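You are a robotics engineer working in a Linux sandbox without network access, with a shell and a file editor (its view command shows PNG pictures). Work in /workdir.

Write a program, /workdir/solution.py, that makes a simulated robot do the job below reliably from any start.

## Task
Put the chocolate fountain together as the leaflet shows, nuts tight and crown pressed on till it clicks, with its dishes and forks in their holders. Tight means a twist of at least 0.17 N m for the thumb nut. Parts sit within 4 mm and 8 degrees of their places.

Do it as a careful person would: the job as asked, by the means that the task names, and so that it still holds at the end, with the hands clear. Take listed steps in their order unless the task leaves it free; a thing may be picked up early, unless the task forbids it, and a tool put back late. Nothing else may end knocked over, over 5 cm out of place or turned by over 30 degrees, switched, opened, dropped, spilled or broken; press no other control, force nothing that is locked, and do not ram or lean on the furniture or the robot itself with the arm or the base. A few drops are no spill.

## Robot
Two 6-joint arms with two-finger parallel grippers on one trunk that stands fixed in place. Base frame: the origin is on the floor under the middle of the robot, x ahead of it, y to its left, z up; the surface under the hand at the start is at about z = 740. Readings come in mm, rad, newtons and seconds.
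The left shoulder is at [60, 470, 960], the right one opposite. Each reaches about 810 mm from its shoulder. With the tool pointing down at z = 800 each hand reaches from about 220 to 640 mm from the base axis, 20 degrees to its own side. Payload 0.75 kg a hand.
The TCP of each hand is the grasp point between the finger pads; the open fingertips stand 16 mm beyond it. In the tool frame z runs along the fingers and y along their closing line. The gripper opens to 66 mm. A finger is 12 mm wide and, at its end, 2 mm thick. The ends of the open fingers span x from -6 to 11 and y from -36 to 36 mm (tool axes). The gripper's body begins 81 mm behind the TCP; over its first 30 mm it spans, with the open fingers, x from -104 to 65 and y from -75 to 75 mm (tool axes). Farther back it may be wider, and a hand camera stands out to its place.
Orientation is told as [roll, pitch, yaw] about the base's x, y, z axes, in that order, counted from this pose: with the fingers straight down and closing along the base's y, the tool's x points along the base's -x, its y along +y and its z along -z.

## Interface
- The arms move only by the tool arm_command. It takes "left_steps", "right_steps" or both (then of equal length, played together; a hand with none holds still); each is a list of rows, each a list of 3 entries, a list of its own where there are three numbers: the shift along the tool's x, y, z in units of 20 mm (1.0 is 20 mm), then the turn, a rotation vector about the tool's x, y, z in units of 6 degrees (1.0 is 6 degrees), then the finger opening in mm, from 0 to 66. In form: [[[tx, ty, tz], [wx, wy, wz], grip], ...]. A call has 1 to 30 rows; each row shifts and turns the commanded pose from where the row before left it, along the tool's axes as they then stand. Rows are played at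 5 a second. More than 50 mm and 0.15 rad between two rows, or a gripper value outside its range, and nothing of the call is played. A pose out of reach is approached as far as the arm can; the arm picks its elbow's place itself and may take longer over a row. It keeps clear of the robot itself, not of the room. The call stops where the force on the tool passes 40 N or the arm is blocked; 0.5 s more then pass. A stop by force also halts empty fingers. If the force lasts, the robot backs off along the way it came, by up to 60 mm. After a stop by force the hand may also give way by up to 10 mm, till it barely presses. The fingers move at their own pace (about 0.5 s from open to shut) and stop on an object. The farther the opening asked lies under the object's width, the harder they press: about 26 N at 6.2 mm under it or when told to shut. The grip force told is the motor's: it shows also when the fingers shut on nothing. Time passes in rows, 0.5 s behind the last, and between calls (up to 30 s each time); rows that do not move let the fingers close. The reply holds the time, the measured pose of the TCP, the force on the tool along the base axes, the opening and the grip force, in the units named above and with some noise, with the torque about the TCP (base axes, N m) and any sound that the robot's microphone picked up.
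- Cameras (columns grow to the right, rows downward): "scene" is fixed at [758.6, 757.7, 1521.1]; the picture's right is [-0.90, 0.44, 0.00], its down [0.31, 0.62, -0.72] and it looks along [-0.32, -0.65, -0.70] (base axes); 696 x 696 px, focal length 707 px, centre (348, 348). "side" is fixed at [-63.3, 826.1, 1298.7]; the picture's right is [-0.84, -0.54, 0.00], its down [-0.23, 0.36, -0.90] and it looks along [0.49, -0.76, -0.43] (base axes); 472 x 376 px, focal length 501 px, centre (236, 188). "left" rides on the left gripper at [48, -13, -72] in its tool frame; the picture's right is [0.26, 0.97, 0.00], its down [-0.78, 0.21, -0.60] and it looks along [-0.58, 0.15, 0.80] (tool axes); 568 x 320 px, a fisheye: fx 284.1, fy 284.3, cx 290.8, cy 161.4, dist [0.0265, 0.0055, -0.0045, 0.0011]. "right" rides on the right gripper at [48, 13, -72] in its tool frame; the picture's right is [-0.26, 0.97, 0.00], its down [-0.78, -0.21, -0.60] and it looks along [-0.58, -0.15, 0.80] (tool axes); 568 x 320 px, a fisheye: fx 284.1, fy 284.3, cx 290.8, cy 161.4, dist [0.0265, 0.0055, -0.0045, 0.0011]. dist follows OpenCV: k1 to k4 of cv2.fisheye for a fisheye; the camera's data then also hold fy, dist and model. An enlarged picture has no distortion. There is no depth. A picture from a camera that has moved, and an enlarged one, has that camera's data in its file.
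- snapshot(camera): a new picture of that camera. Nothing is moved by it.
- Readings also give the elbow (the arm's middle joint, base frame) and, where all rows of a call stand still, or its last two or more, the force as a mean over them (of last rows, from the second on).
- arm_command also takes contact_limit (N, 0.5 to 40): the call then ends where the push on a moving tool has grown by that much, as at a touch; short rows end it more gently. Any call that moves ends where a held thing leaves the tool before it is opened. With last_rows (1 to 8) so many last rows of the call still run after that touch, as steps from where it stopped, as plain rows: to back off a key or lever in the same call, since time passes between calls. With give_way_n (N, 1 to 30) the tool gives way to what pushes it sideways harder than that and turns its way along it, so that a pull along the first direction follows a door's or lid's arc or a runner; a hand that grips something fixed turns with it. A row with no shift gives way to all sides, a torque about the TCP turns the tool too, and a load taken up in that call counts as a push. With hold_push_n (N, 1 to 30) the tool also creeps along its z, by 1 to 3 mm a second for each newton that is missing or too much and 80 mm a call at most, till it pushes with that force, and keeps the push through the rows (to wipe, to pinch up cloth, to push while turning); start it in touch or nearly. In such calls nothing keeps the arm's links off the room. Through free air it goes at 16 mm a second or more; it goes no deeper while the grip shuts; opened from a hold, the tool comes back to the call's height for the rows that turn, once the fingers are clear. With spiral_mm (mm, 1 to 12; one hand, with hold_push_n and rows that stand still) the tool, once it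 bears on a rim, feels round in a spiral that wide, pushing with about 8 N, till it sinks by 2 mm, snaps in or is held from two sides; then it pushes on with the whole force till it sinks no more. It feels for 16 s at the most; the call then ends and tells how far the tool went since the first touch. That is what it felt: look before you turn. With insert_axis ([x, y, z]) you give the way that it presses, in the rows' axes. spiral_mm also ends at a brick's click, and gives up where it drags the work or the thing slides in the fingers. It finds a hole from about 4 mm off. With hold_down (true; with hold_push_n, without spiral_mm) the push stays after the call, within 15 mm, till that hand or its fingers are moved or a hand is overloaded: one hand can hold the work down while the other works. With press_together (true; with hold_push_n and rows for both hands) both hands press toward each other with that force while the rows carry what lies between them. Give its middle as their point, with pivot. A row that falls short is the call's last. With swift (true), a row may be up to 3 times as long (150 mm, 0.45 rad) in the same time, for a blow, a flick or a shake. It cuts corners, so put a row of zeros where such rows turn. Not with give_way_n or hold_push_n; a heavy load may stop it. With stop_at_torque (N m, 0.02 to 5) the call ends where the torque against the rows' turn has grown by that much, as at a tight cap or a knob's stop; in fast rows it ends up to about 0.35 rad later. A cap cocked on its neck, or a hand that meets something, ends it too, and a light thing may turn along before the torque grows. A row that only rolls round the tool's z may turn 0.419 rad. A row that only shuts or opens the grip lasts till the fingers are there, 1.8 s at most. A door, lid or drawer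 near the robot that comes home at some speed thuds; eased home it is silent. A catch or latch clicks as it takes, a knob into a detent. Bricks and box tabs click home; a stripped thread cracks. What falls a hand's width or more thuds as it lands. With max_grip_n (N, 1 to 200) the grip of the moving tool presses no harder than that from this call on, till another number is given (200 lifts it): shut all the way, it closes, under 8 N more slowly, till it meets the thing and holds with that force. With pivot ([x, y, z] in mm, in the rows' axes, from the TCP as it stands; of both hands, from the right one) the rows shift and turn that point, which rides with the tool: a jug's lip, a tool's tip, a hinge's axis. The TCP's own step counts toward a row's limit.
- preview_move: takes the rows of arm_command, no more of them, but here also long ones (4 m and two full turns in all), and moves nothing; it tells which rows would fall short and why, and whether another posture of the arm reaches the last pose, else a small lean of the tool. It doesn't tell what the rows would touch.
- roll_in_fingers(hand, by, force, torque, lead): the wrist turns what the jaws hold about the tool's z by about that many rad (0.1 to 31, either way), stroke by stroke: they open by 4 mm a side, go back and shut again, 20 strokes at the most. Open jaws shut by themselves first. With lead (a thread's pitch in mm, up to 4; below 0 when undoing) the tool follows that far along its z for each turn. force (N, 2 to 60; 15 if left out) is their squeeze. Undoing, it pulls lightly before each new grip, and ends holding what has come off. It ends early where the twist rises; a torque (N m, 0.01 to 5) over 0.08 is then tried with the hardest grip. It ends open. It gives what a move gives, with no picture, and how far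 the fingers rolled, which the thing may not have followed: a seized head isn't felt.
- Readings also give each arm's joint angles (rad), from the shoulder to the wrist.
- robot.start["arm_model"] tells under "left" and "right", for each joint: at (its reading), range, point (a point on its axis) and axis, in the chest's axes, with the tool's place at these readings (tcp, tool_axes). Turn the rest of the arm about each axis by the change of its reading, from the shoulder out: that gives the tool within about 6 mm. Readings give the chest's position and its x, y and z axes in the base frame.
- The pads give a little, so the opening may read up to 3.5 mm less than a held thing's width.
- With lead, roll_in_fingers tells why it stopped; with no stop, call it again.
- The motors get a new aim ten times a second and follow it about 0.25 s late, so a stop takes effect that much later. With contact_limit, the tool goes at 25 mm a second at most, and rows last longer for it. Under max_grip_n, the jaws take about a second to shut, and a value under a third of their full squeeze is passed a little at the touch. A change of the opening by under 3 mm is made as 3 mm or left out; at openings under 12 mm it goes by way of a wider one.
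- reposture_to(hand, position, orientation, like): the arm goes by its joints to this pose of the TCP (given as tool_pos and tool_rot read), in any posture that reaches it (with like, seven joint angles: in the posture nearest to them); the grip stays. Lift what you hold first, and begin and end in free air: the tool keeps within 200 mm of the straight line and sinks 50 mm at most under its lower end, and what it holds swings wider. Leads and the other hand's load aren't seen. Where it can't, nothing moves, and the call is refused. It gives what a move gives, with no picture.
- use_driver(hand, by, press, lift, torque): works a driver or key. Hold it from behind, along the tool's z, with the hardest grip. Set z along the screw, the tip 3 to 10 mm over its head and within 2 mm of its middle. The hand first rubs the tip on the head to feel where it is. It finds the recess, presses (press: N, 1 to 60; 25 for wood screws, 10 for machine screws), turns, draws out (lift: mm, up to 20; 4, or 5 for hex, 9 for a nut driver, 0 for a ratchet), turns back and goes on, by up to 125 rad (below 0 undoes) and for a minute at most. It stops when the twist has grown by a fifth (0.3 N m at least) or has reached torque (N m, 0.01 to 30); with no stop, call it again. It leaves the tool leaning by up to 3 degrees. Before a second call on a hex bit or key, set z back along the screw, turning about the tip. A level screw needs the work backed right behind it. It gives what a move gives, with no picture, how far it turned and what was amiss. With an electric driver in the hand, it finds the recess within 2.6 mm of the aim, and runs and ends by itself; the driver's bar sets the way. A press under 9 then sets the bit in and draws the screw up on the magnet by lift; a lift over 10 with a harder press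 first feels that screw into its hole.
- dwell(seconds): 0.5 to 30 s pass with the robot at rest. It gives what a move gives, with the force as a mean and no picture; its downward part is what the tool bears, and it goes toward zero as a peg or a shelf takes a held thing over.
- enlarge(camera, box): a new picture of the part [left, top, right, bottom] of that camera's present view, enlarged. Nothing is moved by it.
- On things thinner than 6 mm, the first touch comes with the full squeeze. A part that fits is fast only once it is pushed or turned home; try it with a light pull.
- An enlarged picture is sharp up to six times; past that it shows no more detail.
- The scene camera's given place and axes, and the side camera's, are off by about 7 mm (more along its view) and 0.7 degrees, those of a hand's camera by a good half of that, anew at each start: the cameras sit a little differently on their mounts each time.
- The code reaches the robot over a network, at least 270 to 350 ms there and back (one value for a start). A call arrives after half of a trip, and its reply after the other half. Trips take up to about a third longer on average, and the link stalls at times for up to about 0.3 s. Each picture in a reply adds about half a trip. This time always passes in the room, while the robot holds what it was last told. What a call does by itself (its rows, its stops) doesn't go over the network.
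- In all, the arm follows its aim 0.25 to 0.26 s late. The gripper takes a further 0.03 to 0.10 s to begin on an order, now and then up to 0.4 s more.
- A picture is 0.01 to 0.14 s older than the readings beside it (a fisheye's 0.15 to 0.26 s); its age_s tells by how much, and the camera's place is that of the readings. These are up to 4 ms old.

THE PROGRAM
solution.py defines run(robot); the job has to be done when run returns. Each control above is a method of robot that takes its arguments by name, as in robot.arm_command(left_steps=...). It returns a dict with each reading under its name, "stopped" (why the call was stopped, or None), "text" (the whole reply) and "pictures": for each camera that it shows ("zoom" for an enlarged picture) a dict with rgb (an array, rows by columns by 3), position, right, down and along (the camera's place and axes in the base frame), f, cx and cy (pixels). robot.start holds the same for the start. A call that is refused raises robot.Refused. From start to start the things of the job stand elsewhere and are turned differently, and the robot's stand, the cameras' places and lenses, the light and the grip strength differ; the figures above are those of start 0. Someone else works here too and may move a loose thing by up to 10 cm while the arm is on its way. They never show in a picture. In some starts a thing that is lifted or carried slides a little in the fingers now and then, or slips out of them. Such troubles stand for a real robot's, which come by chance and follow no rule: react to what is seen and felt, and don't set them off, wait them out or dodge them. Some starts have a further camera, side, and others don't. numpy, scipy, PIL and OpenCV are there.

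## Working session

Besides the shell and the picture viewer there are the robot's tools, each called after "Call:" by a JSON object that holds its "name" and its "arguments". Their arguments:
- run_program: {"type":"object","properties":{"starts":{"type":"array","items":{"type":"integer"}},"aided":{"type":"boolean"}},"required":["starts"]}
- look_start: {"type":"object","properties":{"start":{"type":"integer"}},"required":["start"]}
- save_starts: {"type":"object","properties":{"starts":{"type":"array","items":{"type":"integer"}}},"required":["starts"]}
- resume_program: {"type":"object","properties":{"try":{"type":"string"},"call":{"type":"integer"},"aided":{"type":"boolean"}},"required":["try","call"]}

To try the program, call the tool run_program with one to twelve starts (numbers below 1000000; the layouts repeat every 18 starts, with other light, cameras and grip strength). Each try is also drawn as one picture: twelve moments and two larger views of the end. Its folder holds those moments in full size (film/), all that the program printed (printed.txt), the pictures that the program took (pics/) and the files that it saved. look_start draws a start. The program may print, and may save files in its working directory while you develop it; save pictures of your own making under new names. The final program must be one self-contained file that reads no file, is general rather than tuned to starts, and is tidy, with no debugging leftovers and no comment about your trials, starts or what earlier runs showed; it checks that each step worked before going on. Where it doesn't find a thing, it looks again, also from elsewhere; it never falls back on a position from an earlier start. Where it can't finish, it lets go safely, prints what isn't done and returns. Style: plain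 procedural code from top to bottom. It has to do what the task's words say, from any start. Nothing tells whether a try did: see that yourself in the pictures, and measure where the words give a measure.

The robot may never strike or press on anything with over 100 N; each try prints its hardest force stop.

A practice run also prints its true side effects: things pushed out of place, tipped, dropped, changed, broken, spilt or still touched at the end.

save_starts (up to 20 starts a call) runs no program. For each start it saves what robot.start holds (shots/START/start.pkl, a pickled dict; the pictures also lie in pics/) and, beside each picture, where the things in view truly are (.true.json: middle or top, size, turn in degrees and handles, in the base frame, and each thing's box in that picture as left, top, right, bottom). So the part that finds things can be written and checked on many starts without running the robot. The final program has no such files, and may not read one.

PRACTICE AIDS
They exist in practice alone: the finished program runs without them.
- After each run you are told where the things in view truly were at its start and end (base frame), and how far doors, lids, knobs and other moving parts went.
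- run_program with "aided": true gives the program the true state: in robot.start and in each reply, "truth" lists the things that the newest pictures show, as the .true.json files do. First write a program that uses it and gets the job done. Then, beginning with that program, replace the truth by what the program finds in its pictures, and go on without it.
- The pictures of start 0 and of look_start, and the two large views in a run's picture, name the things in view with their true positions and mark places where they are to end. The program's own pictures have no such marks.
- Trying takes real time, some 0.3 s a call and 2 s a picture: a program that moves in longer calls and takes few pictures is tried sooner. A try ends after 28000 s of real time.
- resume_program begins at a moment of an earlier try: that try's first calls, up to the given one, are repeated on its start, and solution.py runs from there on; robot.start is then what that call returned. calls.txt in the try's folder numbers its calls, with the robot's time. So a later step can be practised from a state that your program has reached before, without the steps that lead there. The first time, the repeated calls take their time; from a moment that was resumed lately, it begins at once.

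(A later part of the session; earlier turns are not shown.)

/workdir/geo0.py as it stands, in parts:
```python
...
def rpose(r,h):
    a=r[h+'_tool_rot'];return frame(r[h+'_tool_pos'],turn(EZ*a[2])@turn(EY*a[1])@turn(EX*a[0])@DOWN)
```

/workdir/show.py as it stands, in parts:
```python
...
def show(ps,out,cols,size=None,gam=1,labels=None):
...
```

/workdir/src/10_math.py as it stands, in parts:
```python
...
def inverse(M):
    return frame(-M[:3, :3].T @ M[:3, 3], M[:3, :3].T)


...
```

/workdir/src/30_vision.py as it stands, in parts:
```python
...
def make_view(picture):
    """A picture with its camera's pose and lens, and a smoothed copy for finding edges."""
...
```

```bash
cd /workdir && cat src/20_shapes.py && cat src/30_vision.py
```

```text
# ---------------------------------------------------------------- shapes (mm, z up from the foot)

def make_shape(rings=(), sides=(), lines=(), cones=(), hulls=(), middle=(0, 0, 0), **more):
    """Edges to look for (rings, outlines of cones, lines) and surfaces that hide things (cones, convex hulls)."""
    return dict(more, rings=np.array(rings, float).reshape(-1, 4), sides=np.array(sides, float).reshape(-1, 6),
                lines=np.array(lines, float).reshape(-1, 2, 3), cones=np.array(cones, float).reshape(-1, 6),
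                hulls=list(hulls), middle=np.array(middle, float))


def lathe(profile, x=0, y=0):
    return [(x, y, *a, *b) for a, b in zip(profile, profile[1:])]


def rings_at(points, x=0, y=0):
    return [(x, y, r, z) for r, z in points]


def outline(corners, z):
    return [((*corners[i - 1], z), (*corners[i], z)) for i in range(len(corners))]


def hull(points):
    return np.unique(np.round(ConvexHull(np.array(points, float)).equations, 6), axis=0)


def prism(corners, z0, z1):
    return hull([(*p, z) for p in corners for z in (z0, z1)])


def oblong(x0, x1, y0, y1):
    return [(x0, y0), (x1, y0), (x1, y1), (x0, y1)]


def turned_part(profile, rings, sides, **more):
    return make_shape(rings_at([profile[i] for i in rings]), [lathe(profile)[i] for i in sides], cones=lathe(profile),
                      middle=(0, 0, max(z for _, z in profile) / 2), profile=profile, **more)


STUDS = [(0, 56), (0, -56)]
RINGS = [(0, 152), (0, -152)]
SOCKETS = [(64, 124), (-64, 124), (64, -124), (-64, -124)]
RACK_HOLES = [(0, 0), (0, 60), (0, 120), (0, 180)]
AUGER_HOLE = (0, -60)
TRAY_TOP, SOCKET_TOP, MOTOR_TOP, STUD_TOP, FLANGE_TOP, TOWER_TOP = 12, 52, 70, 92, 78, 243
MAT_THICKNESS = 12


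def base_shape():
    tray = [(sx * 58.2 + 29.3 * np.cos(a), sy * 160.5 + 29.3 * np.sin(a))
            for k, (sx, sy) in enumerate(((1, 1), (-1, 1), (-1, -1), (1, -1)))
            for a in (k + np.linspace(0, 1, 5)) * np.pi / 2]
    rings, sides = rings_at([(79.9, TRAY_TOP), (74.35, 68.45), (8.9, 74.9)]), []
    cones = lathe([(79.9, TRAY_TOP), (79.9, 52), (74.35, 68.45), (72, MOTOR_TOP), (8.9, MOTOR_TOP), (8.9, 74.9), (0, 74.9)])
    for x, y in STUDS:
        sides += lathe([(2.95, MOTOR_TOP + 2), (2.95, STUD_TOP - 2)], x, y)
        cones += lathe([(2.9, MOTOR_TOP), (2.9, STUD_TOP)], x, y)
    for x, y in RINGS:
        wall = [(26.6, TRAY_TOP), (27.7, 19.8), (28.9, 19.2), (29.4, TRAY_TOP)]
        rings += rings_at(wall, x, y)
        cones += lathe(wall, x, y)
    for x, y in SOCKETS:
        post = [(10.75, TRAY_TOP), (10.75, SOCKET_TOP), (6, SOCKET_TOP), (0, SOCKET_TOP)]
        rings += rings_at(post[:3], x, y)
        sides += lathe(post, x, y)[:1]
        cones += lathe(post, x, y)
    return make_shape(rings, sides, outline(tray, 11.3), cones, [prism(np.array(tray) * 0.995, 0, 11)], (0, 0, 30))


def rack_shape():
    bar, block = oblong(-14.05, 14.05, -25.1, 205.1), oblong(-20.05, 20.05, -80.05, -39.95)
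    return make_shape([(x, y, 4.85, 35) for x, y in RACK_HOLES] + [(*AUGER_HOLE, 10.5, 40)], [],
                      outline(bar, 35) + outline(block, 40), [], [prism(bar, 0, 35), prism(block, 0, 40)], (0, 60, 35))


def bowl_shape():
    shape = turned_part([(0, 3), (9.55, 3), (80, 3), (92.35, 22), (92.35, 36), (95, 36), (95, 22), (83, 0)], [1, 2, 4, 5], [])
    shape["rings"] = np.vstack([shape["rings"], [(x, y, 3.55, 3) for x, y in STUDS]])
    return shape


def tower_shape():
    shape = turned_part([(22, 5), (22, 64.9), (19, 64.9), (19, 100.9), (16, 100.9), (16, 136.9), (13.45, 136.9),
                         (13.45, 170), (11, 170)], [1, 3, 5, 7, 8], [0, 2, 4, 6])
    flange = [(-12, 70), (12, 70), (26, 20), (26, -20), (12, -70), (-12, -70), (-26, -20), (-26, 20)]
    shape["rings"] = np.vstack([shape["rings"], [(x, y, 3.5, 5) for x, y in STUDS]])
    return dict(shape, lines=np.array(outline(flange, 5), float), hulls=[prism(flange, 0, 5)])


def tier_shape(skirt, bore):
    return turned_part([(skirt - 0.1, 0), (skirt - 4.05, 9), ((skirt + bore) / 2, 17), (bore + 3.05, 22), (bore + 3.05, 34),
                        (bore, 34)], [0, 3, 4, 5] + [1] * (skirt > 60), [3])


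SHAPES = {
    "base": base_shape(),
    "rack": rack_shape(),
    "bowl": bowl_shape(),
    "tower": tower_shape(),
    "nut": turned_part([(3.25, 0), (12.2, 0), (12.2, 14), (3.25, 14)], [0, 1, 2, 3], [1]),
    "auger": turned_part([(4.45, 0), (4.45, 148), (6.5, 150), (6.5, 185.5), (0, 185.5)], [3], [0, 2]),
    "large tier": tier_shape(64, 19.5),
    "medium tier": tier_shape(52, 16.5),
    "small tier": tier_shape(40, 14),
    "crown": turned_part([(17.5, 0), (17.5, 35), (21.45, 40), (21.45, 46), (0, 46)], [0, 2, 3], [0, 2]),
    "dish": turned_part([(25.4, 1.35), (25.5, 36), (22.85, 36), (0, 36)], [0, 1, 2], [0]),
    "fork": turned_part([(1.75, 0), (1.75, 100), (5.85, 104), (5.85, 157), (0, 157)], [3], [0, 2]),
}


# ---------------------------------------------------------------- pictures

def make_view(picture):
    """A picture with its camera's pose and lens, and a smoothed copy for finding edges."""
    axes = np.array([picture["right"], picture["down"], picture["along"]], float).T
    u, _, vt = np.linalg.svd(axes)
    rgb = np.ascontiguousarray(picture["rgb"], np.uint8)
    soft = cv2.GaussianBlur(rgb.astype(np.float32), (0, 0), 0.9)
    return {"rgb": rgb, "soft": 16 * np.sqrt(soft + 12), "pose": frame(picture["position"], u @ vt),
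            "f": np.array([picture["f"], picture.get("fy", picture["f"])]),
            "c": np.array([picture["cx"], picture["cy"]]) - 0.5,
            "dist": picture.get("dist") if picture.get("model") == "fisheye" else None, "screens": []}


def project(view, P):
    Q = (np.asarray(P, float) - view["pose"][:3, 3]) @ view["pose"][:3, :3]
    if view["dist"] is None:
        return Q[..., :2] / np.maximum(Q[..., 2:], 1.0) * view["f"] + view["c"]
    r = np.maximum(norm(Q[..., :2], axis=-1, keepdims=True), 1e-9)
    a = np.arctan2(r, Q[..., 2:])
    bent = a * np.polyval(np.append(view["dist"][::-1], 1), a * a)
    return Q[..., :2] / r * bent * view["f"] + view["c"]


def sight(view, uv):
    """Directions of the lines of sight through pixels."""
    d = (np.asarray(uv, float) - view["c"]) / view["f"]
    if view["dist"] is not None:
        bent = np.maximum(norm(d, axis=-1, keepdims=True), 1e-9)
        a = bent
        for _ in range(5):
            a = bent / np.polyval(np.append(view["dist"][::-1], 1), a * a)
        d = np.concatenate([d / bent * np.sin(a), np.cos(a)], -1)
    else:
        d = unit(np.concatenate([d, np.ones_like(d[..., :1])], -1))
    return d @ view["pose"][:3, :3].T


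def at_height(view, uv, z):
    d, eye = sight(view, uv), view["pose"][:3, 3]
    return eye + d * (z - eye[2]) / np.minimum(d[..., 2:], -1e-3)


def in_picture(view, uv, margin=3):
    h, w = view["rgb"].shape[:2]
    return (uv[..., 0] > margin) & (uv[..., 0] < w - 1 - margin) & (uv[..., 1] > margin) & (uv[..., 1] < h - 1 - margin)


def pixels(image, uv):
    flat = np.asarray(uv, np.float32).reshape(len(uv), -1, 2)
    got = cv2.remap(image, flat[..., 0], flat[..., 1], cv2.INTER_LINEAR, borderMode=cv2.BORDER_REPLICATE)
    return got.reshape(uv.shape[:-1] + image.shape[2:])


def px_per_mm(view, p):
    return view["f"][0] / norm(np.asarray(p) - view["pose"][:3, 3])


# ---------------------------------------------------------------- what hides what

def hidden_by(shape, P, eye, skin=0.8):
    """Which points a shape hides from an eye, all in the shape's own frame."""
    reach = norm(eye - P, axis=1)
    D = (eye - P) / reach[:, None]
    hidden = np.zeros(len(P), bool)
    cones = shape["cones"]
    if len(cones):
        x, y, r0, z0, r1, z1 = (c[None] for c in cones.T)
        px, py, pz = P[:, :1] - x, P[:, 1:2] - y, P[:, 2:]
        dx, dy, dz = D[:, :1], D[:, 1:2], D[:, 2:]
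        flat = np.abs(z1 - z0) < 1e-6
        t = (z0 - pz) / np.where(np.abs(dz) < 1e-9, 1e-9, dz)
        r = np.hypot(px + t * dx, py + t * dy)
        hit = flat & (t > skin) & (t < reach[:, None]) & (r > np.minimum(r0, r1) - 1e-6) & (r < np.maximum(r0, r1))
        k = (r1 - r0) / np.where(flat, 1, z1 - z0)
        here = r0 + k * (pz - z0) - 0.05
        a = dx * dx + dy * dy - (k * dz) ** 2
        a = np.where(np.abs(a) < 1e-9, 1e-9, a)
        b = px * dx + py * dy - here * k * dz
        square = b * b - a * (px * px + py * py - here * here)
        root = np.sqrt(np.maximum(square, 0))
        for t in ((-b - root) / a, (-b + root) / a):
            z = pz + t * dz
            hit |= ~flat & (square > 0) & (t > skin) & (t < reach[:, None]) & ((z - z0) * (z - z1) < 0)
        hidden |= hit.any(1)
    for planes in shape["hulls"]:
        out, rate = P @ planes[:, :3].T + planes[:, 3] + 0.05, D @ planes[:, :3].T
        t = -out / np.where(np.abs(rate) < 1e-9, 1e-9, rate)
        enter = np.where(rate < 0, t, -1e9).max(1)
        leave = np.where(rate >= 0, t, 1e9).min(1)
        hidden |= (enter < leave) & (leave > skin) & (enter < reach)
    return hidden


def hidden_in(view, P, screens):
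    hidden = np.zeros(len(P), bool)
    for shape, pose in screens:
        back = inverse(pose)
        hidden |= hidden_by(shape, carry(back, P), carry(back, view["pose"][:3, 3]))
    return hidden


def edge_points(shape, eye, step):
    """Points along a shape's edges and outlines as seen from an eye, their directions and their edge's number."""
    P, D, which = [], [], []

    def add(points, directions):
        which.append(np.full(len(points), len(P)))
        P.append(points)
        D.append(np.broadcast_to(directions, points.shape))

    def add_line(a, b):
        n = int(np.clip(norm(b - a) / step, 1, 30))
        add(a + (np.arange(n)[:, None] + 0.5) / n * (b - a), unit(b - a))

    for x, y, r, z in shape["rings"]:
        a = np.linspace(0, 2 * np.pi, int(np.clip(2 * np.pi * r / step, 12, 90)), endpoint=False)
        c, s = np.cos(a), np.sin(a)
        add(np.stack([x + r * c, y + r * s, z + 0 * c], 1), np.stack([-s, c, 0 * c], 1))
    for x, y, r0, z0, r1, z1 in shape["sides"]:
        cos = (r0 + (r1 - r0) / (z1 - z0) * (eye[2] - z0)) / max(np.hypot(eye[0] - x, eye[1] - y), 1e-6)
        for sign in (-1, 1):
            a = np.arctan2(eye[1] - y, eye[0] - x) + sign * np.arccos(np.clip(cos, -1, 1))
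            out = np.array([np.cos(a), np.sin(a), 0]) * (abs(cos) < 0.98)
            add_line(np.array([x, y, z0]) + r0 * out, np.array([x, y, z1]) + r1 * out)
    for a, b in shape["lines"]:
        add_line(a, b)
    return np.concatenate(P), np.concatenate(D), np.concatenate(which)


def seen_edges(view, shape, pose, screens=(), spacing=7):
    """The edge points of a shape at a pose that a view should show: own-frame points, pixels and pixel normals."""
    eye = carry(inverse(pose), view["pose"][:3, 3])
    P, D, which = edge_points(shape, eye, spacing / px_per_mm(view, carry(pose, shape["middle"])))
    W = carry(pose, P)
    uv = project(view, W)
    keep = in_picture(view, uv) & ((W - view["pose"][:3, 3]) @ view["pose"][:3, 2] > 10)
    keep[keep] = ~hidden_by(shape, P[keep], eye)
    keep[keep] = ~hidden_in(view, W[keep], list(screens) + view["screens"])
    along = unit(project(view, W[keep] + 0.2 * D[keep] @ pose[:3, :3].T) - uv[keep])
    return P[keep], uv[keep], along[:, ::-1] * [1, -1], which[keep]


# ---------------------------------------------------------------- fitting a shape to edges

def edge_strength(view, uv, normal, reach, width=2):
    """Strength of the colour change across each point's normal, at whole pixels from -reach to reach."""
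    across = np.arange(-reach - 1, reach + 2)[None, :, None, None] * normal[:, None, None]
    along = np.linspace(-width, width, 3)[None, None, :, None] * (normal[:, ::-1] * [1, -1])[:, None, None]
    colours = pixels(view["soft"], uv[:, None, None] + across + along).mean(2)
    return norm(colours[:, 2:] - colours[:, :-2], axis=2) / 2


def nearest_edges(view, uv, normal, reach):
    """For each point the offset of the likeliest edge along its normal, and how distinct that edge is (0 to 1)."""
    g = edge_strength(view, uv, normal, reach + 1)
    left, mid, right = g[:, :-2], g[:, 1:-1], g[:, 2:]
    offsets = np.arange(-reach, reach + 1)
    distinct = mid ** 2 / (mid ** 2 + 2.5 ** 2) * (mid >= left) * (mid > right)
    best = (distinct * mid ** 0.5 * np.exp(-1.5 * (offsets / reach) ** 2)).argmax(1)
    i = np.arange(len(uv))
    curve = np.minimum(left[i, best] - 2 * mid[i, best] + right[i, best], -1e-6)
    return offsets[best] + np.clip(0.5 * (left[i, best] - right[i, best]) / curve, -0.5, 0.5), distinct[i, best]


def nudged(pose, x, about):
    """The pose after a shift x[:3] and a turn x[3:] about a point."""
    return shifted(turned(pose, x[3:], about), x[:3])


def pixel_rates(view, W, about):
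    """How the pixels of points move with a shift and a turn about a point: n x 2 x 6."""
    uv = project(view, W)
    J = np.stack([(project(view, W + 0.05 * e) - uv) / 0.05 for e in np.eye(3)], 2)
    return np.concatenate([J, np.cross((W - about)[:, None], J)], 2)


def edge_maps(view, tolerance):
    """For eight directions, where the picture has an edge across that direction within some pixels."""
    level = int(np.clip(np.log2(max(tolerance, 1) / 1.5), 0, 2))
    if ("maps", level) not in view:
        image = view["soft"]
        for _ in range(max(level - 1, 0)):
            image = cv2.pyrDown(image)
        gx, gy = cv2.Sobel(image, -1, 1, 0) / 8, cv2.Sobel(image, -1, 0, 1) / 8
        g = [norm(gx * np.float32(np.cos(a)) + gy * np.float32(np.sin(a)), axis=2) for a in np.arange(8) * np.pi / 8]
        maps = []
        for k in range(8):
            own = np.maximum(g[k] - 1.5 * g[k - 4], 0) ** 2
            own = cv2.GaussianBlur(own / (own + 2.5 ** 2), (0, 0), 1.0)
            maps.append(cv2.GaussianBlur(cv2.dilate(own, np.ones((3, 3))), (0, 0), 1.0 + 0.8 * (level > 0)))
        view["maps", level] = np.stack(maps)
    return view["maps", level], 2 ** max(level - 1, 0)


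def vote(view, shape, pose, moves, about, grain, screens=(), most=260):
    """How well the shape's edges meet the picture's after each of many small moves; grain (mm) is their spacing."""
    P, uv, normal, _ = seen_edges(view, shape, pose, screens)
    if len(P) < 8:
        return np.zeros(len(moves))
    some = slice(None, None, int(np.ceil(len(P) / most)))
    P, uv, normal = P[some], uv[some], normal[some]
    maps, shrink = edge_maps(view, grain * px_per_mm(view, carry(pose, shape["middle"])))
    J = pixel_rates(view, carry(pose, P), about).astype(np.float32)
    direction = np.round(np.arctan2(normal[:, 1], normal[:, 0]) * 8 / np.pi).astype(int) % 8
    col, row = (np.clip(((uv[:, k:k + 1] + J[:, k] @ moves.T.astype(np.float32)) / shrink + 0.5).astype(np.int32),
                        0, maps.shape[2 - k] - 1) for k in (0, 1))
    return maps[direction[:, None], row, col].mean(0)


def move_grid(*axes):
    """All sums of multiples of some moves; each axis is (move as six numbers, extent, step)."""
    ticks = [np.arange(-int(np.ceil(extent / step)), int(np.ceil(extent / step)) + 1) * step for _, extent, step in axes]
    return np.stack(np.meshgrid(*ticks, indexing="ij"), -1).reshape(-1, len(axes)) @ np.array([a[0] for a in axes])


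def as_shift(d):
    return np.append(d, np.zeros(3))


def as_turn(w):
    return np.append(np.zeros(3), w)


def best_moves(moves, scores, count, apart, lever):
    """The best-scoring moves that differ from each other; lever (mm) weighs turns against shifts."""
    scores, weights, found = scores.copy(), np.repeat([1.0, lever], 3), []
    while len(found) < count and scores.max() > 0:
        found.append(moves[scores.argmax()])
        scores[norm((moves - found[-1]) * weights, axis=1) < apart] = 0
    return found


def fit(parts, pose, views, spread, about=None, reaches=(3, 2, 1.2, 0.8, 0.6), screens=(), prior=None):
    """Fit a rigid group of shapes, given as (shape, pose within the group), to the edges in some views.

    spread is how far the pose may be from the prior (three shifts, three turns about a point). Gives the pose, the share
    of edge points that were found, their number, and the remaining uncertainty as a covariance."""
    prior = pose if prior is None else prior
    anchor = parts[0][0]["middle"] if about is None else carry(inverse(pose), about)
    stiffness = np.diag(1 / np.array(spread, float) ** 2)
    found, count, H = 0.0, 0, stiffness
    for reach in reaches:
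        about = carry(pose, anchor)
        rows = []
        for view in views:
            own = []
            for k, (shape, within) in enumerate(parts):
                others = [(s, pose @ M) for i, (s, M) in enumerate(parts) if i != k]
                P, uv, normal, _ = seen_edges(view, shape, pose @ within, others + list(screens))
                if len(P):
                    W = carry(pose @ within, P)
                    scale = view["f"][0] / norm(W - view["pose"][:3, 3], axis=1)
                    span = max(2, int(round(reach * np.median(scale))))
                    offset, distinct = nearest_edges(view, uv, normal, span)
                    J = np.einsum("ni,nij->nj", normal, pixel_rates(view, W, about))
                    own.append(np.column_stack([J, offset, distinct, 0 * offset + max(0.6, span / 3), np.hypot(0.4, 0.12 * scale)]))
            if own:
                own = np.vstack(own)
                own[:, 9] *= np.sqrt(1 + len(own) / 40)
                rows.append(own)
        if not rows:
            return {"pose": pose, "found": 0.0, "count": 0, "cov": np.linalg.inv(stiffness)}
        rows = np.vstack(rows)
        J, (offset, distinct, slack, noise) = rows[:, :6], rows[:, 6:].T
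        home = np.append(carry(prior, anchor) - about, turn_of(prior[:3, :3] @ pose[:3, :3].T))
        x = np.zeros(6)
        for wide in (2.0, 1.0, 1.0):
            weight = distinct / (1 + ((offset - J @ x) / (wide * slack)) ** 2) ** 2 / noise ** 2
            H = J.T @ (J * weight[:, None]) + stiffness
            x = np.linalg.solve(H, J.T @ (weight * offset) + stiffness @ home)
        pose = nudged(pose, x, about)
        found, count = np.mean(distinct / (1 + ((offset - J @ x) / (1.5 * slack)) ** 4)), len(rows)
    return {"pose": pose, "found": found, "count": count, "cov": np.linalg.inv(H)}
```

```bash
cd /workdir && cat exp/k0.py && cat geo0.py && cat t1.py && cat show.py && cat plot.py && ls runs runs/007_start0 start0 start0/pics
```

```text
import numpy as np, pickle, time
from scipy.spatial.transform import Rotation as Rot
DOWN=np.diag([-1.,1,-1])
SH={'left':np.array([60,470,960.]),'right':np.array([60,-470,960.])}
SG={'left':-1,'right':1}
L1,L2,L3,OFF=305.94,300.0,199.7,0.1974
def rx(a): c,s=np.cos(a),np.sin(a); return np.array([[1,0,0],[0,c,-s],[0,s,c]])
def ry(a): c,s=np.cos(a),np.sin(a); return np.array([[c,0,s],[0,1,0],[-s,0,c]])
def rz(a): c,s=np.cos(a),np.sin(a); return np.array([[c,-s,0],[s,c,0],[0,0,1]])
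def T(R,p):
    M=np.eye(4);M[:3,:3]=R;M[:3,3]=p;return M
def inv(M): return T(M[:3,:3].T,-M[:3,:3].T@M[:3,3])
def rv(R): return Rot.from_matrix(R).as_rotvec()
def ex(w): return Rot.from_rotvec(w).as_matrix()
def pose(r,h):
    a=r[h+'_tool_rot']; return T(rz(a[2])@ry(a[1])@rx(a[0])@DOWN,r[h+'_tool_pos'])
def joints(r,h):
    q=r[h+'_joint angles'];s=SG[h]; return np.array([s*q[0],q[1],q[3],s*q[4],q[5],s*q[6]])
TOOL=np.array([0,0,L3])
def fk(h,q):
    A=rz(q[0]); e=SH[h]+A@ry(q[1]+OFF)@[0,0,L1]; B=A@ry(q[1]+q[2]); w=e+B@[0,0,L2]
    R=B@rz(q[3])@ry(q[4])@rz(q[5]); return T(R,w+R@TOOL)
def ik(h,M,near=None):
    w=M[:3,3]-M[:3,:3]@TOOL-SH[h]; d=np.linalg.norm(w)
    if d>L1+L2-0.5: return None
    a1=np.arctan2(w[1],w[0]); th=np.arctan2(np.hypot(w[0],w[1]),w[2])
    t1=th-np.arccos((L1*L1+d*d-L2*L2)/(2*L1*d)); t2=th+np.arccos((L2*L2+d*d-L1*L1)/(2*L2*d))
    W=(rz(a1)@ry(t2)).T@M[:3,:3]
    q5=np.arccos(np.clip(W[2,2],-1,1)); q4=np.arctan2(W[1,2],W[0,2]); q6=np.arctan2(W[2,1],-W[2,0])
    wr=lambda a:(a+np.pi)%(2*np.pi)-np.pi
    c=[np.array([a1,t1-OFF,t2-t1+OFF,q4,q5,q6]),np.array([a1,t1-OFF,t2-t1+OFF,wr(q4+np.pi),-q5,wr(q6+np.pi)])]
    if near is None: near=np.zeros(6)
    return min(c,key=lambda q:np.abs(q-near)[3:].sum())
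def tool(p,az,tilt,roll=0):
    return T(rz(np.radians(az))@ry(-np.radians(tilt))@DOWN@rz(np.radians(roll)),p)
def row(A,B,g):
    D=inv(A)@B; return [list(map(float,D[:3,3]/20)),list(map(float,np.degrees(rv(D[:3,:3]))/6)),float(g)]
S={}
def init(robot):
    S['robot']=robot;S['r']=robot.start;S['log']=[]
    S['cmd']={h:pose(robot.start,h) for h in SH};S['g']={h:66. for h in SH}
def play(h,Ms,g=None,**kw):
    if g is not None:S['g'][h]=g
    for i in range(0,len(Ms),30):
        rows=[];A=S['cmd'][h]
        for B in Ms[i:i+30]: rows.append(row(A,B,S['g'][h]));A=B
        r=S['robot'].arm_command(**{h+'_steps':rows},**kw);S['cmd'][h]=A;S['r']=r
        S['log'].append(dict(h=h,cmd=A,r={k:v for k,v in r.items() if k!='pictures'}))
        if r['stopped']: print('STOP',r['text']);break
    return r
def line(A,B,mm=30,rad=0.12):
    w=rv(A[:3,:3].T@B[:3,:3]);d=B[:3,3]-A[:3,3]
    n=max(1,int(np.ceil(max(np.linalg.norm(d)/mm,np.linalg.norm(w)/rad))))
    return [T(A[:3,:3]@ex(w*k/n),A[:3,3]+d*k/n) for k in range(1,n+1)]
def go(h,B,g=None,mm=30,**kw): return play(h,line(S['cmd'][h],B,mm),g,**kw)
def goj(h,B,g=None):
    q0=ik(h,S['cmd'][h],joints(S['r'],h));q1=ik(h,B,q0)
    n=int(np.abs(q1-q0).sum()/0.08)+1
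    return play(h,[fk(h,q0+(q1-q0)*k/n) for k in range(1,n+1)],g)
def err(h):
    M=pose(S['r'],h);C=S['cmd'][h];q=joints(S['r'],h)
    return 't %.1f dp %s dw %s dq %s F %s'%(S['r']['time_s'],np.round(M[:3,3]-C[:3,3],1),np.round(np.degrees(rv(M[:3,:3]@C[:3,:3].T)),2),np.round(1000*(ik(h,M,q)-ik(h,C,q)),1),S['r'][h+'_ft_force'])
def sh(M,d): return T(M[:3,:3],M[:3,3]+np.array(d,float))
def cam(p): return T(np.array([p['right'],p['down'],p['along']]).T,p['position'])
def zoom_at(c,P,rad,pic=None):
    pic=pic or S['robot'].start['pictures'][c]
    C=cam(pic)
    if c in SH:
        C=pose(S['r'],c)@inv(pose(S['robot'].start,c))@C
    v=C[:3,:3].T@(np.array(P,float)-C[:3,3]);d=np.linalg.norm(v)
    if c in SH:
        th=np.arccos(v[2]/d);k=pic['dist'];td=th*(1+k[0]*th**2+k[1]*th**4);uv=v[:2]/np.linalg.norm(v[:2])*td*pic['f']
    else: uv=v[:2]/v[2]*pic['f']
    uv=uv+[pic['cx'],pic['cy']];r=pic['f']*rad/d;H,W=pic['rgb'].shape[:2]
    return S['robot'].enlarge(camera=c,box=[int(max(0,uv[0]-r)),int(max(0,uv[1]-r)),int(min(W,uv[0]+r)),int(min(H,uv[1]+r))])
np.set_printoptions(suppress=True,linewidth=200,precision=3)
import pickle,json,glob,time,sys
for f in sorted(glob.glob('src/*.py')): exec(compile(open(f).read(),f,'exec'))
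from show import show
np.set_printoptions(suppress=True,linewidth=200,precision=2)
shp=make_shape
def truth(s):
    allt={}
    for f in glob.glob(f'shots/{s}/pics/*.true.json'):
        for x in json.load(open(f))['things']: allt[(x['name'],tuple(x['centre']))]=x
    return list(allt.values())
def draw(v,uvs,im=None,col=(0,255,0)):
    im=v['rgb'].copy() if im is None else im
    for p in uvs:
        if abs(p[0])<5000 and abs(p[1])<5000: cv2.circle(im,(int(round(p[0]*16)),int(round(p[1]*16))),12,col,-1,cv2.LINE_AA,4)
    return im
def rpose(r,h):
    a=r[h+'_tool_rot'];return frame(r[h+'_tool_pos'],turn(EZ*a[2])@turn(EY*a[1])@turn(EX*a[0])@DOWN)
exec(open('geo0.py').read())
P=pickle.load(open('runs/007_start0/pics.pkl','rb'));B=frame([515,30,752]);parts=[(SHAPES['base'],np.eye(4)),(SHAPES['rack'],frame([145,0,0]))]
ims=[]
for i in (35,37,39,41,43,45,57,59,61):
    p=P[i];v=make_view(p);h=p['tag'].split()[0];t0=time.time()
    C=v['pose'];eye=C[:3,3];g=1.0*RAD
    mv=move_grid((as_turn(C[:3,0]),8*RAD,g*.7),(as_turn(C[:3,1]),8*RAD,g*.7),(as_turn(C[:3,2]),6*RAD,2*g))
    sc=vote(v,SHAPES['base'],B,mv,eye,4)
    res=[fit(parts,nudged(B,m,eye),[v],[20]*3+[0.1]*3,reaches=(8,6,4,3,2,1.2,0.8)) for m in best_moves(mv,sc,3,8,250)]
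    r=max(res,key=lambda r:r['found']);Ct=B@inverse(r['pose'])@C;Tr=rpose(p['r'],h);Tt=Ct@inverse(C)@Tr
    print(i,h,['%.2f'%x['found'] for x in res],'tcp',Tr[:3,3],'err',Tt[:3,3]-Tr[:3,3],'rot(tool axes)',turn_of(Tr[:3,:3].T@Tt[:3,:3])/RAD,'sd',np.sqrt(np.diag(r['cov']))*[1,1,1,57,57,57],'%.1fs'%(time.time()-t0))
    ims.append(draw(v,np.vstack([seen_edges(v,s,r['pose']@M)[1] for s,M in parts])))
show(ims[:3]+ims[6:],'pics/m1.png',3,None,0.7)
import pickle,sys,numpy as np
from PIL import Image,ImageDraw
def show(ps,out,cols,size=None,gam=1,labels=None):
    ims=[Image.fromarray((255*(p/255.)**gam).astype(np.uint8)) for p in ps]
    if size: ims=[i.resize((size,int(size*i.height/i.width)),Image.LANCZOS) for i in ims]
    w=max(i.width for i in ims);h=max(i.height for i in ims)
    W=Image.new('RGB',(w*cols,h*((len(ims)+cols-1)//cols)))
    for k,i in enumerate(ims):
        W.paste(i,((k%cols)*w,(k//cols)*h))
        if labels: ImageDraw.Draw(W).text(((k%cols)*w+3,(k//cols)*h+3),str(labels[k]),fill=(255,255,0))
    W.save(out)
if __name__=='__main__':
    P=pickle.load(open(sys.argv[1],'rb'));idx=eval(sys.argv[2])
    show([P[i]['rgb'] for i in idx],sys.argv[6] if len(sys.argv)>6 else 'pics/m1.png',int(sys.argv[3]),int(sys.argv[4]) or None,float(sys.argv[5]),['%d %s'%(i,P[i]['tag']) for i in idx])
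import numpy as np, cv2
COL=[(255,0,0),(0,160,0),(0,0,255),(200,0,200),(0,170,170),(200,140,0),(0,0,0),(120,120,120)]
def panel(series,w=500,h=330,title='',lines=True):
    im=np.full((h,w,3),255,np.uint8)
    X=np.concatenate([np.asarray(s[0],float) for s in series]);Y=np.concatenate([np.asarray(s[1],float) for s in series])
    x0,x1,y0,y1=np.nanmin(X),np.nanmax(X)+1e-9,np.nanmin(Y),np.nanmax(Y)+1e-9
    f=lambda x,y:(int(45+(x-x0)/(x1-x0)*(w-55)),int(h-20-(y-y0)/(y1-y0)*(h-40)))
    for t in np.linspace(0,1,5):
        y=y0+t*(y1-y0);x=x0+t*(x1-x0)
        cv2.line(im,f(x0,y),f(x1,y),(225,225,225));cv2.putText(im,'%.3g'%y,(0,f(x0,y)[1]),0,0.38,(0,0,0))
        cv2.line(im,f(x,y0),f(x,y1),(225,225,225));cv2.putText(im,'%.4g'%x,(f(x,y0)[0]-15,h-4),0,0.38,(0,0,0))
    for k,s in enumerate(series):
        P=[f(x,y) for x,y in zip(s[0],s[1]) if np.isfinite(x+y)]
        for i,p in enumerate(P):
            cv2.circle(im,p,2,COL[k%8],-1)
            if i and lines: cv2.line(im,P[i-1],p,COL[k%8])
    cv2.putText(im,title,(50,13),0,0.45,(0,0,0))
    return im
def grid(ims,cols,out):
    ims=list(ims)
    while len(ims)%cols: ims.append(np.zeros_like(ims[0]))
    cv2.imwrite(out,np.vstack([np.hstack(ims[i:i+cols]) for i in range(0,len(ims),cols)])[...,::-1])
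runs:
002_start1
003_start1
004_start0
005_start0
005_start5
006_start0
007_start0
007_start15
007_start3

runs/007_start0:
calls.txt
film
film.png
pics
pics.pkl
printed.txt
solution.py

start0:
pics

start0/pics:
000_left.json
000_left.png
000_right.json
000_right.png
000_scene.json
000_scene.png
000_side.json
000_side.png
```

View /workdir/start0/pics/000_scene.png

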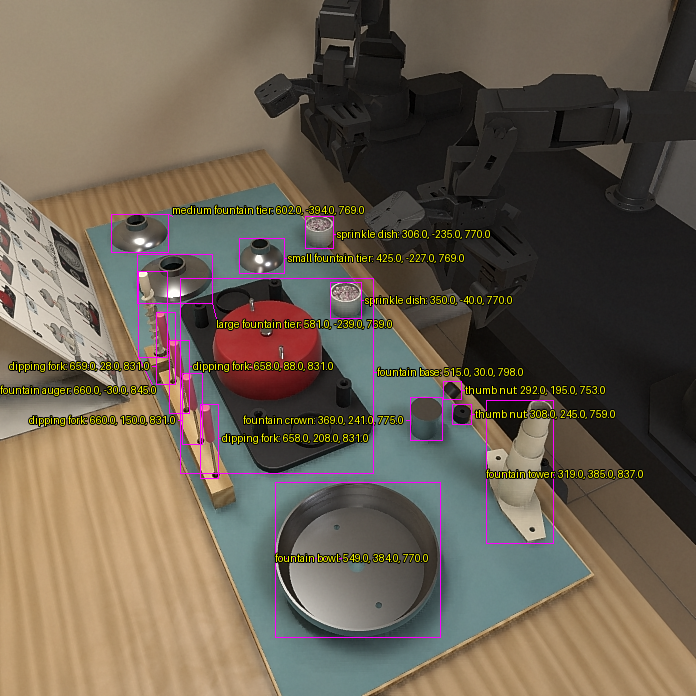

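```bash
cd /workdir && cat exp/e3.py && python3 show.py runs/007_start0/pics.pkl "[48,49,50,51,52,53,54,55]" 4 480 0.7 pics/m1.png && python3 show.py runs/007_start0/pics.pkl "range(72,82)" 4 480 0.7 pics/m2.png
```

```text
PICS=[]
def keep(tag,r):
    for k,p in r['pictures'].items():
        PICS.append(dict(p,tag=tag,kind=k,r={a:b for a,b in S['r'].items() if a!='pictures'}))
def run(robot):
    try: run2(robot)
    finally: pickle.dump(PICS,open('pics.pkl','wb'))
def run2(robot):
    init(robot)
    tr=robot.start['truth']
    B=np.array([t['centre'] for t in tr if t['name']=='fountain base'][0])
    goj('left',tool([280,600,1100],30,0));goj('right',tool([280,-520,1100],-10,0))
    for c in ('scene','side'):
        keep(c+' full',robot.snapshot(camera=c))
        keep(c+' base',zoom_at(c,B,215))
        keep(c+' baseL',zoom_at(c,B+[0,130,-20],100))
        keep(c+' baseR',zoom_at(c,B+[0,-130,-20],100))
        keep(c+' baseC',zoom_at(c,B+[0,0,10],100))
        for t in tr:
            if t['name']=='fountain base' or (t['name']=='dipping fork' and abs(t['centre'][1]-B[1]-120)>10): continue
            try: keep(c+' '+t['name']+' %s'%t['centre'],zoom_at(c,t['centre'],max(t['size'])/2+22))
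            except Exception as e: print(e)
    if abs(robot.start['left_tool_pos'][0]-390.2)>1: return
    for h,views in (('left',[([430,170,960],-35,0),([400,150,1000],-35,20),([380,250,930],-60,35),([480,300,1000],-60,10),([350,60,1000],-10,15),([430,170,960],-35,0)]),('right',[([400,-130,960],40,0),([380,-100,1000],40,20),([350,-150,930],50,35)])):
        for p,az,t in views:
            goj(h,tool(p,az,t));S['r']=robot.dwell(seconds=1)
            keep(h+' full',robot.snapshot(camera=h))
            keep(h+' wide',robot.enlarge(camera=h,box=[124,0,444,320]))
        keep(h+' all',robot.enlarge(camera=h,box=[0,0,568,320]))
        keep(h+' corner',robot.enlarge(camera=h,box=[0,0,100,100]))
        for g in (66,40,20,0):
            go(h,S['cmd'][h],g);S['r']=robot.dwell(seconds=1)
            keep(h+' fing%d'%g,robot.snapshot(camera=h))
            keep(h+' fingz%d'%g,robot.enlarge(camera=h,box=[150,40,430,320]))
        go(h,S['cmd'][h],66)
        goj(h,tool([280,600,1100],30,0) if h=='left' else tool([280,-520,1100],-10,0))
    for az,t,ro in ((-30,0,0),(-30,0,90),(-30,60,0),(-30,80,90),(-30,80,-90)):
        goj('left',tool([450,250,1060],az,t,ro));S['r']=robot.dwell(seconds=1)
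        M=pose(S['r'],'left')
        for c in ('scene','side'): keep(c+' grip',zoom_at(c,M[:3,3]-70*M[:3,2],140))
```

View /workdir/pics/m1.png

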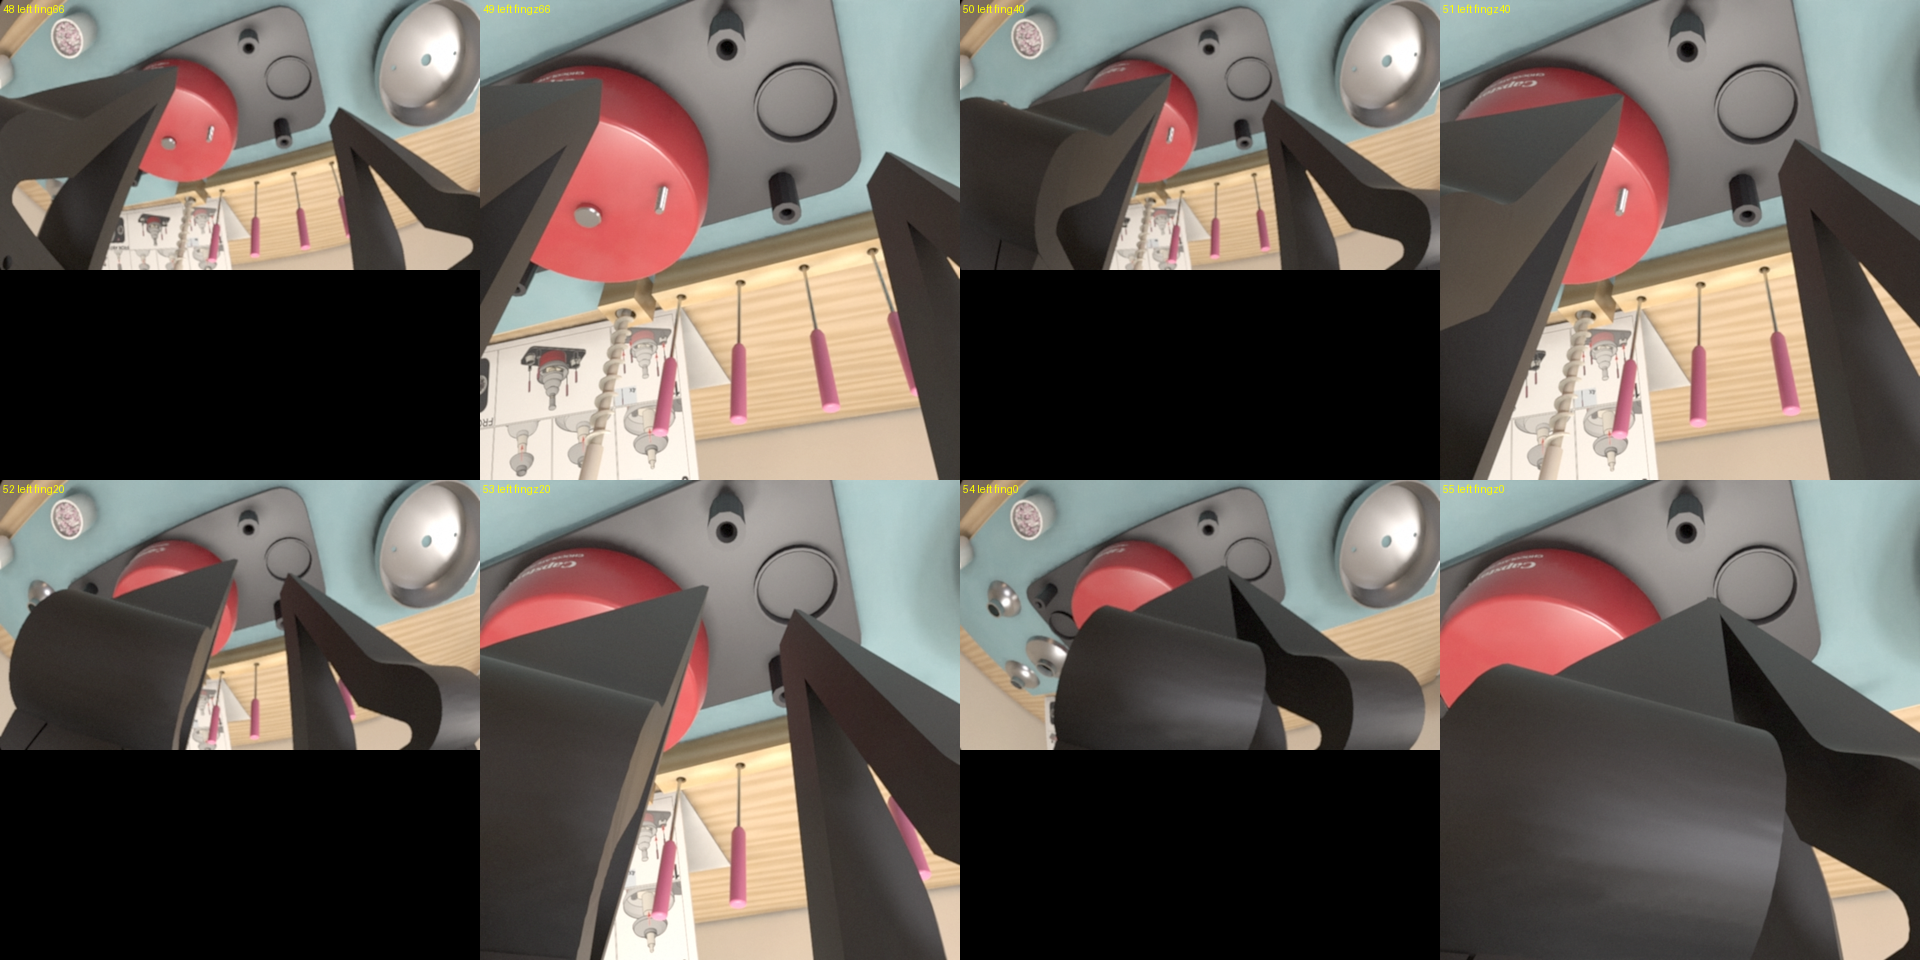

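View /workdir/pics/m2.png

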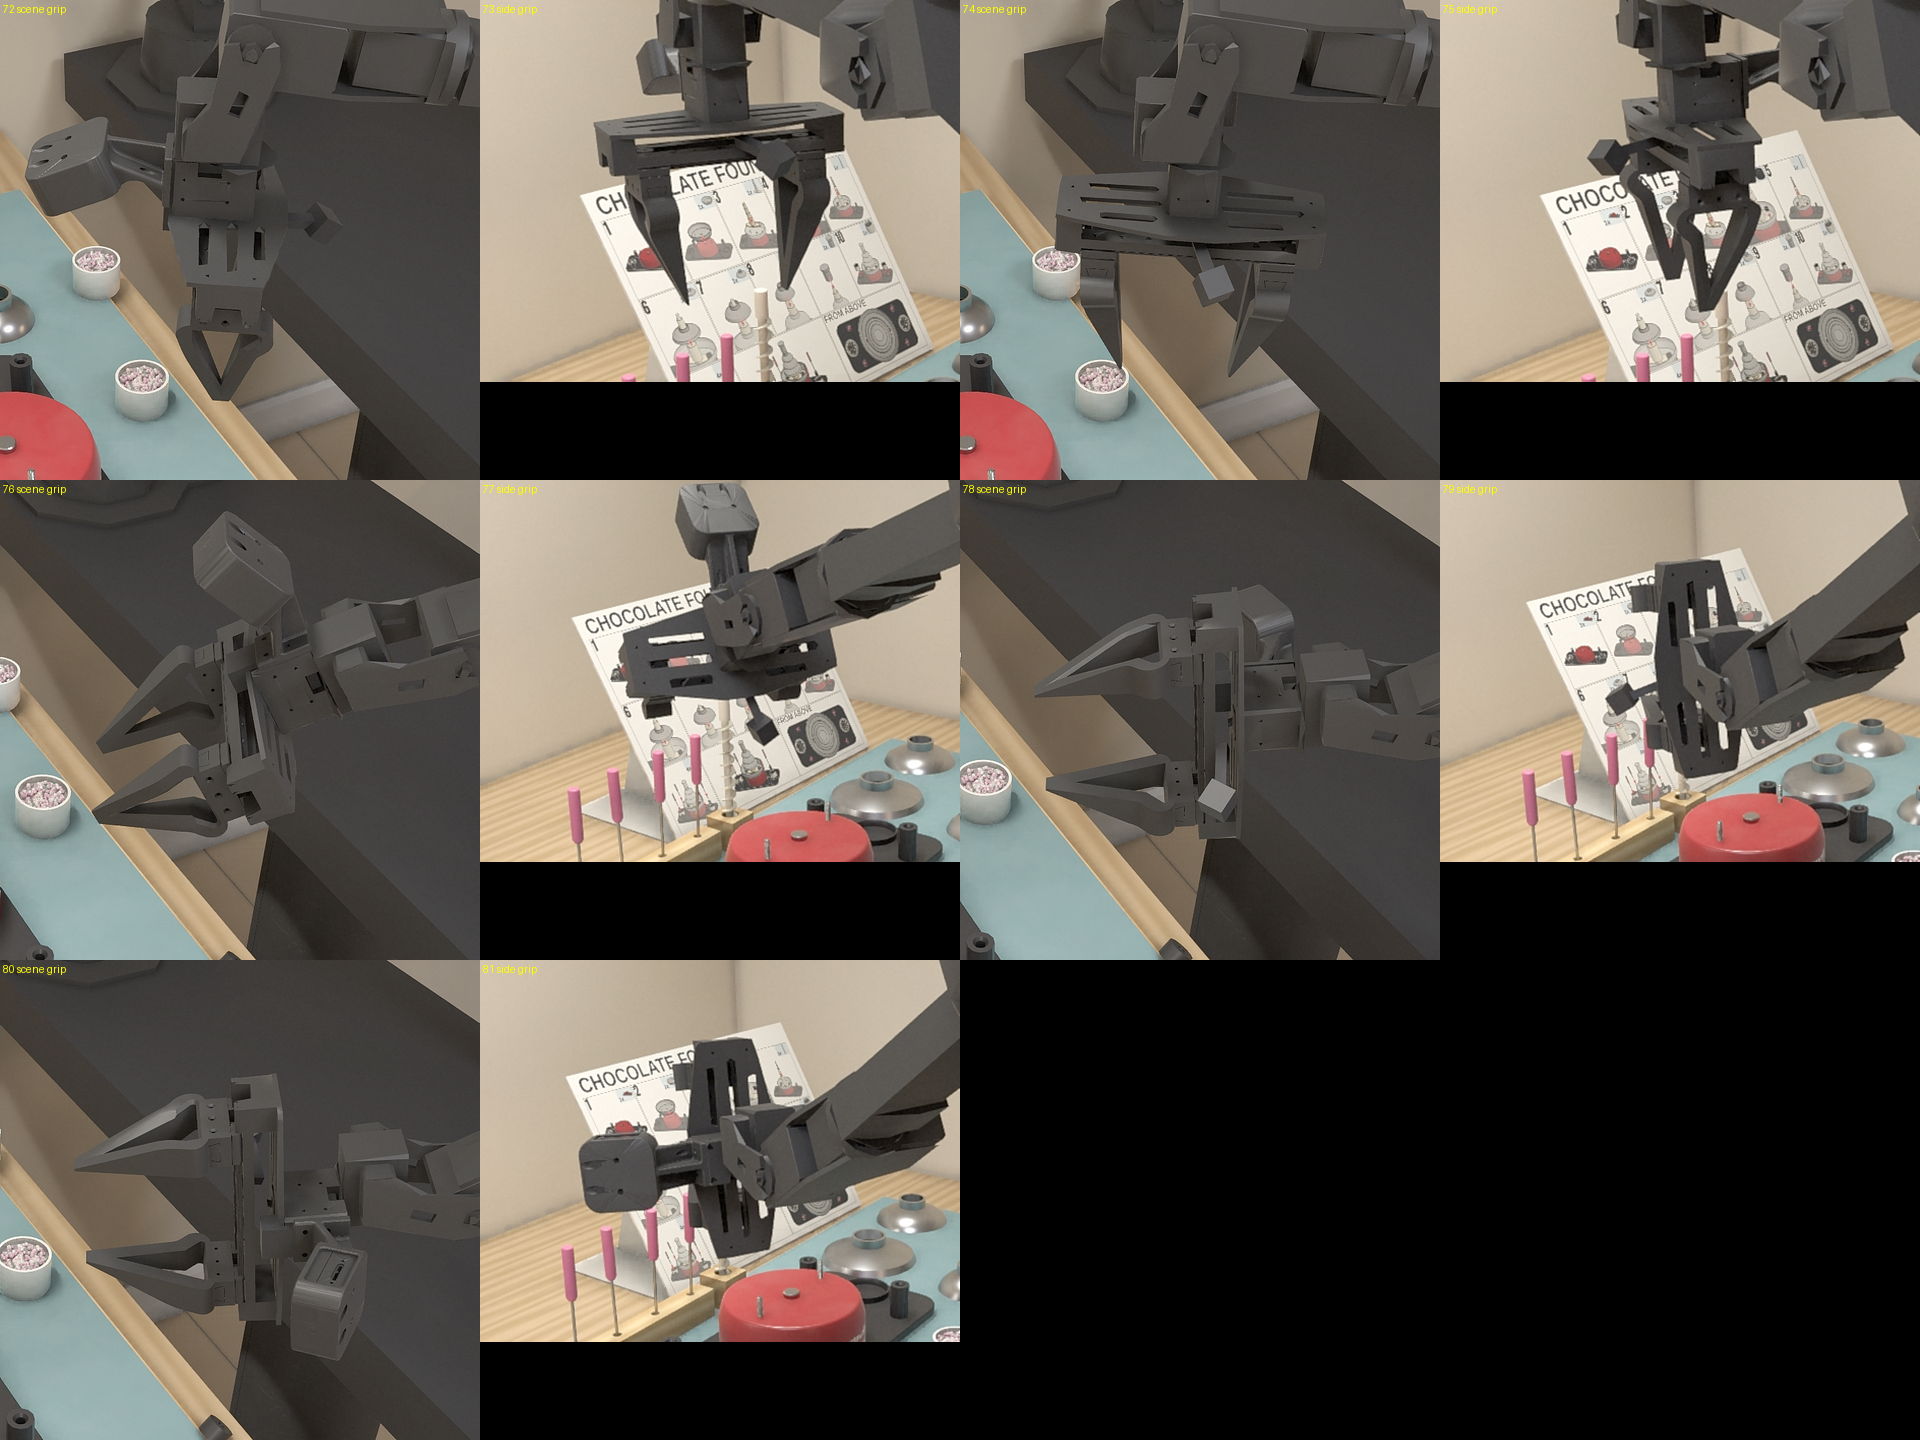

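```bash
cd /workdir && rm -f geo4.pkl.bak && cat > f1.py <<'E'
exec(open('geo0.py').read())
P=pickle.load(open('runs/007_start0/pics.pkl','rb'))
for i in (48,50,52,54,64,66,68,70):
    p=P[i];h=p['tag'].split()[0];print(i,p['tag'],p['r'][h+'_width'],inverse(rpose(p['r'],h))@make_view(p)['pose'][:,3])
show([P[i]['rgb'] for i in (49,51,53,65,67,69)],'pics/m1.png',3,None,0.55,[49,51,53,65,67,69])
print(P[49].keys(),P[49]['f'],P[49]['cx'],P[49]['cy'])
E
python3 f1.py
```

```text
48 left fing66 66.0 [ 48.5  -13.41 -72.08   1.  ]
50 left fing40 40.0 [ 48.57 -13.05 -72.04   1.  ]
52 left fing20 20.0 [ 48.63 -13.1  -71.89   1.  ]
54 left fing0 0.0 [ 48.77 -13.1  -71.9    1.  ]
64 right fing66 66.0 [ 48.    13.41 -72.82   1.  ]
66 right fing40 40.0 [ 48.19  13.25 -72.71   1.  ]
68 right fing20 20.0 [ 48.27  13.19 -72.74   1.  ]
70 right fing0 0.0 [ 48.17  13.41 -72.73   1.  ]
dict_keys(['position', 'right', 'down', 'along', 'f', 'cx', 'cy', 'age_s', 'rgb', 'tag', 'kind', 'r']) 476.4 285.8 240.2
```

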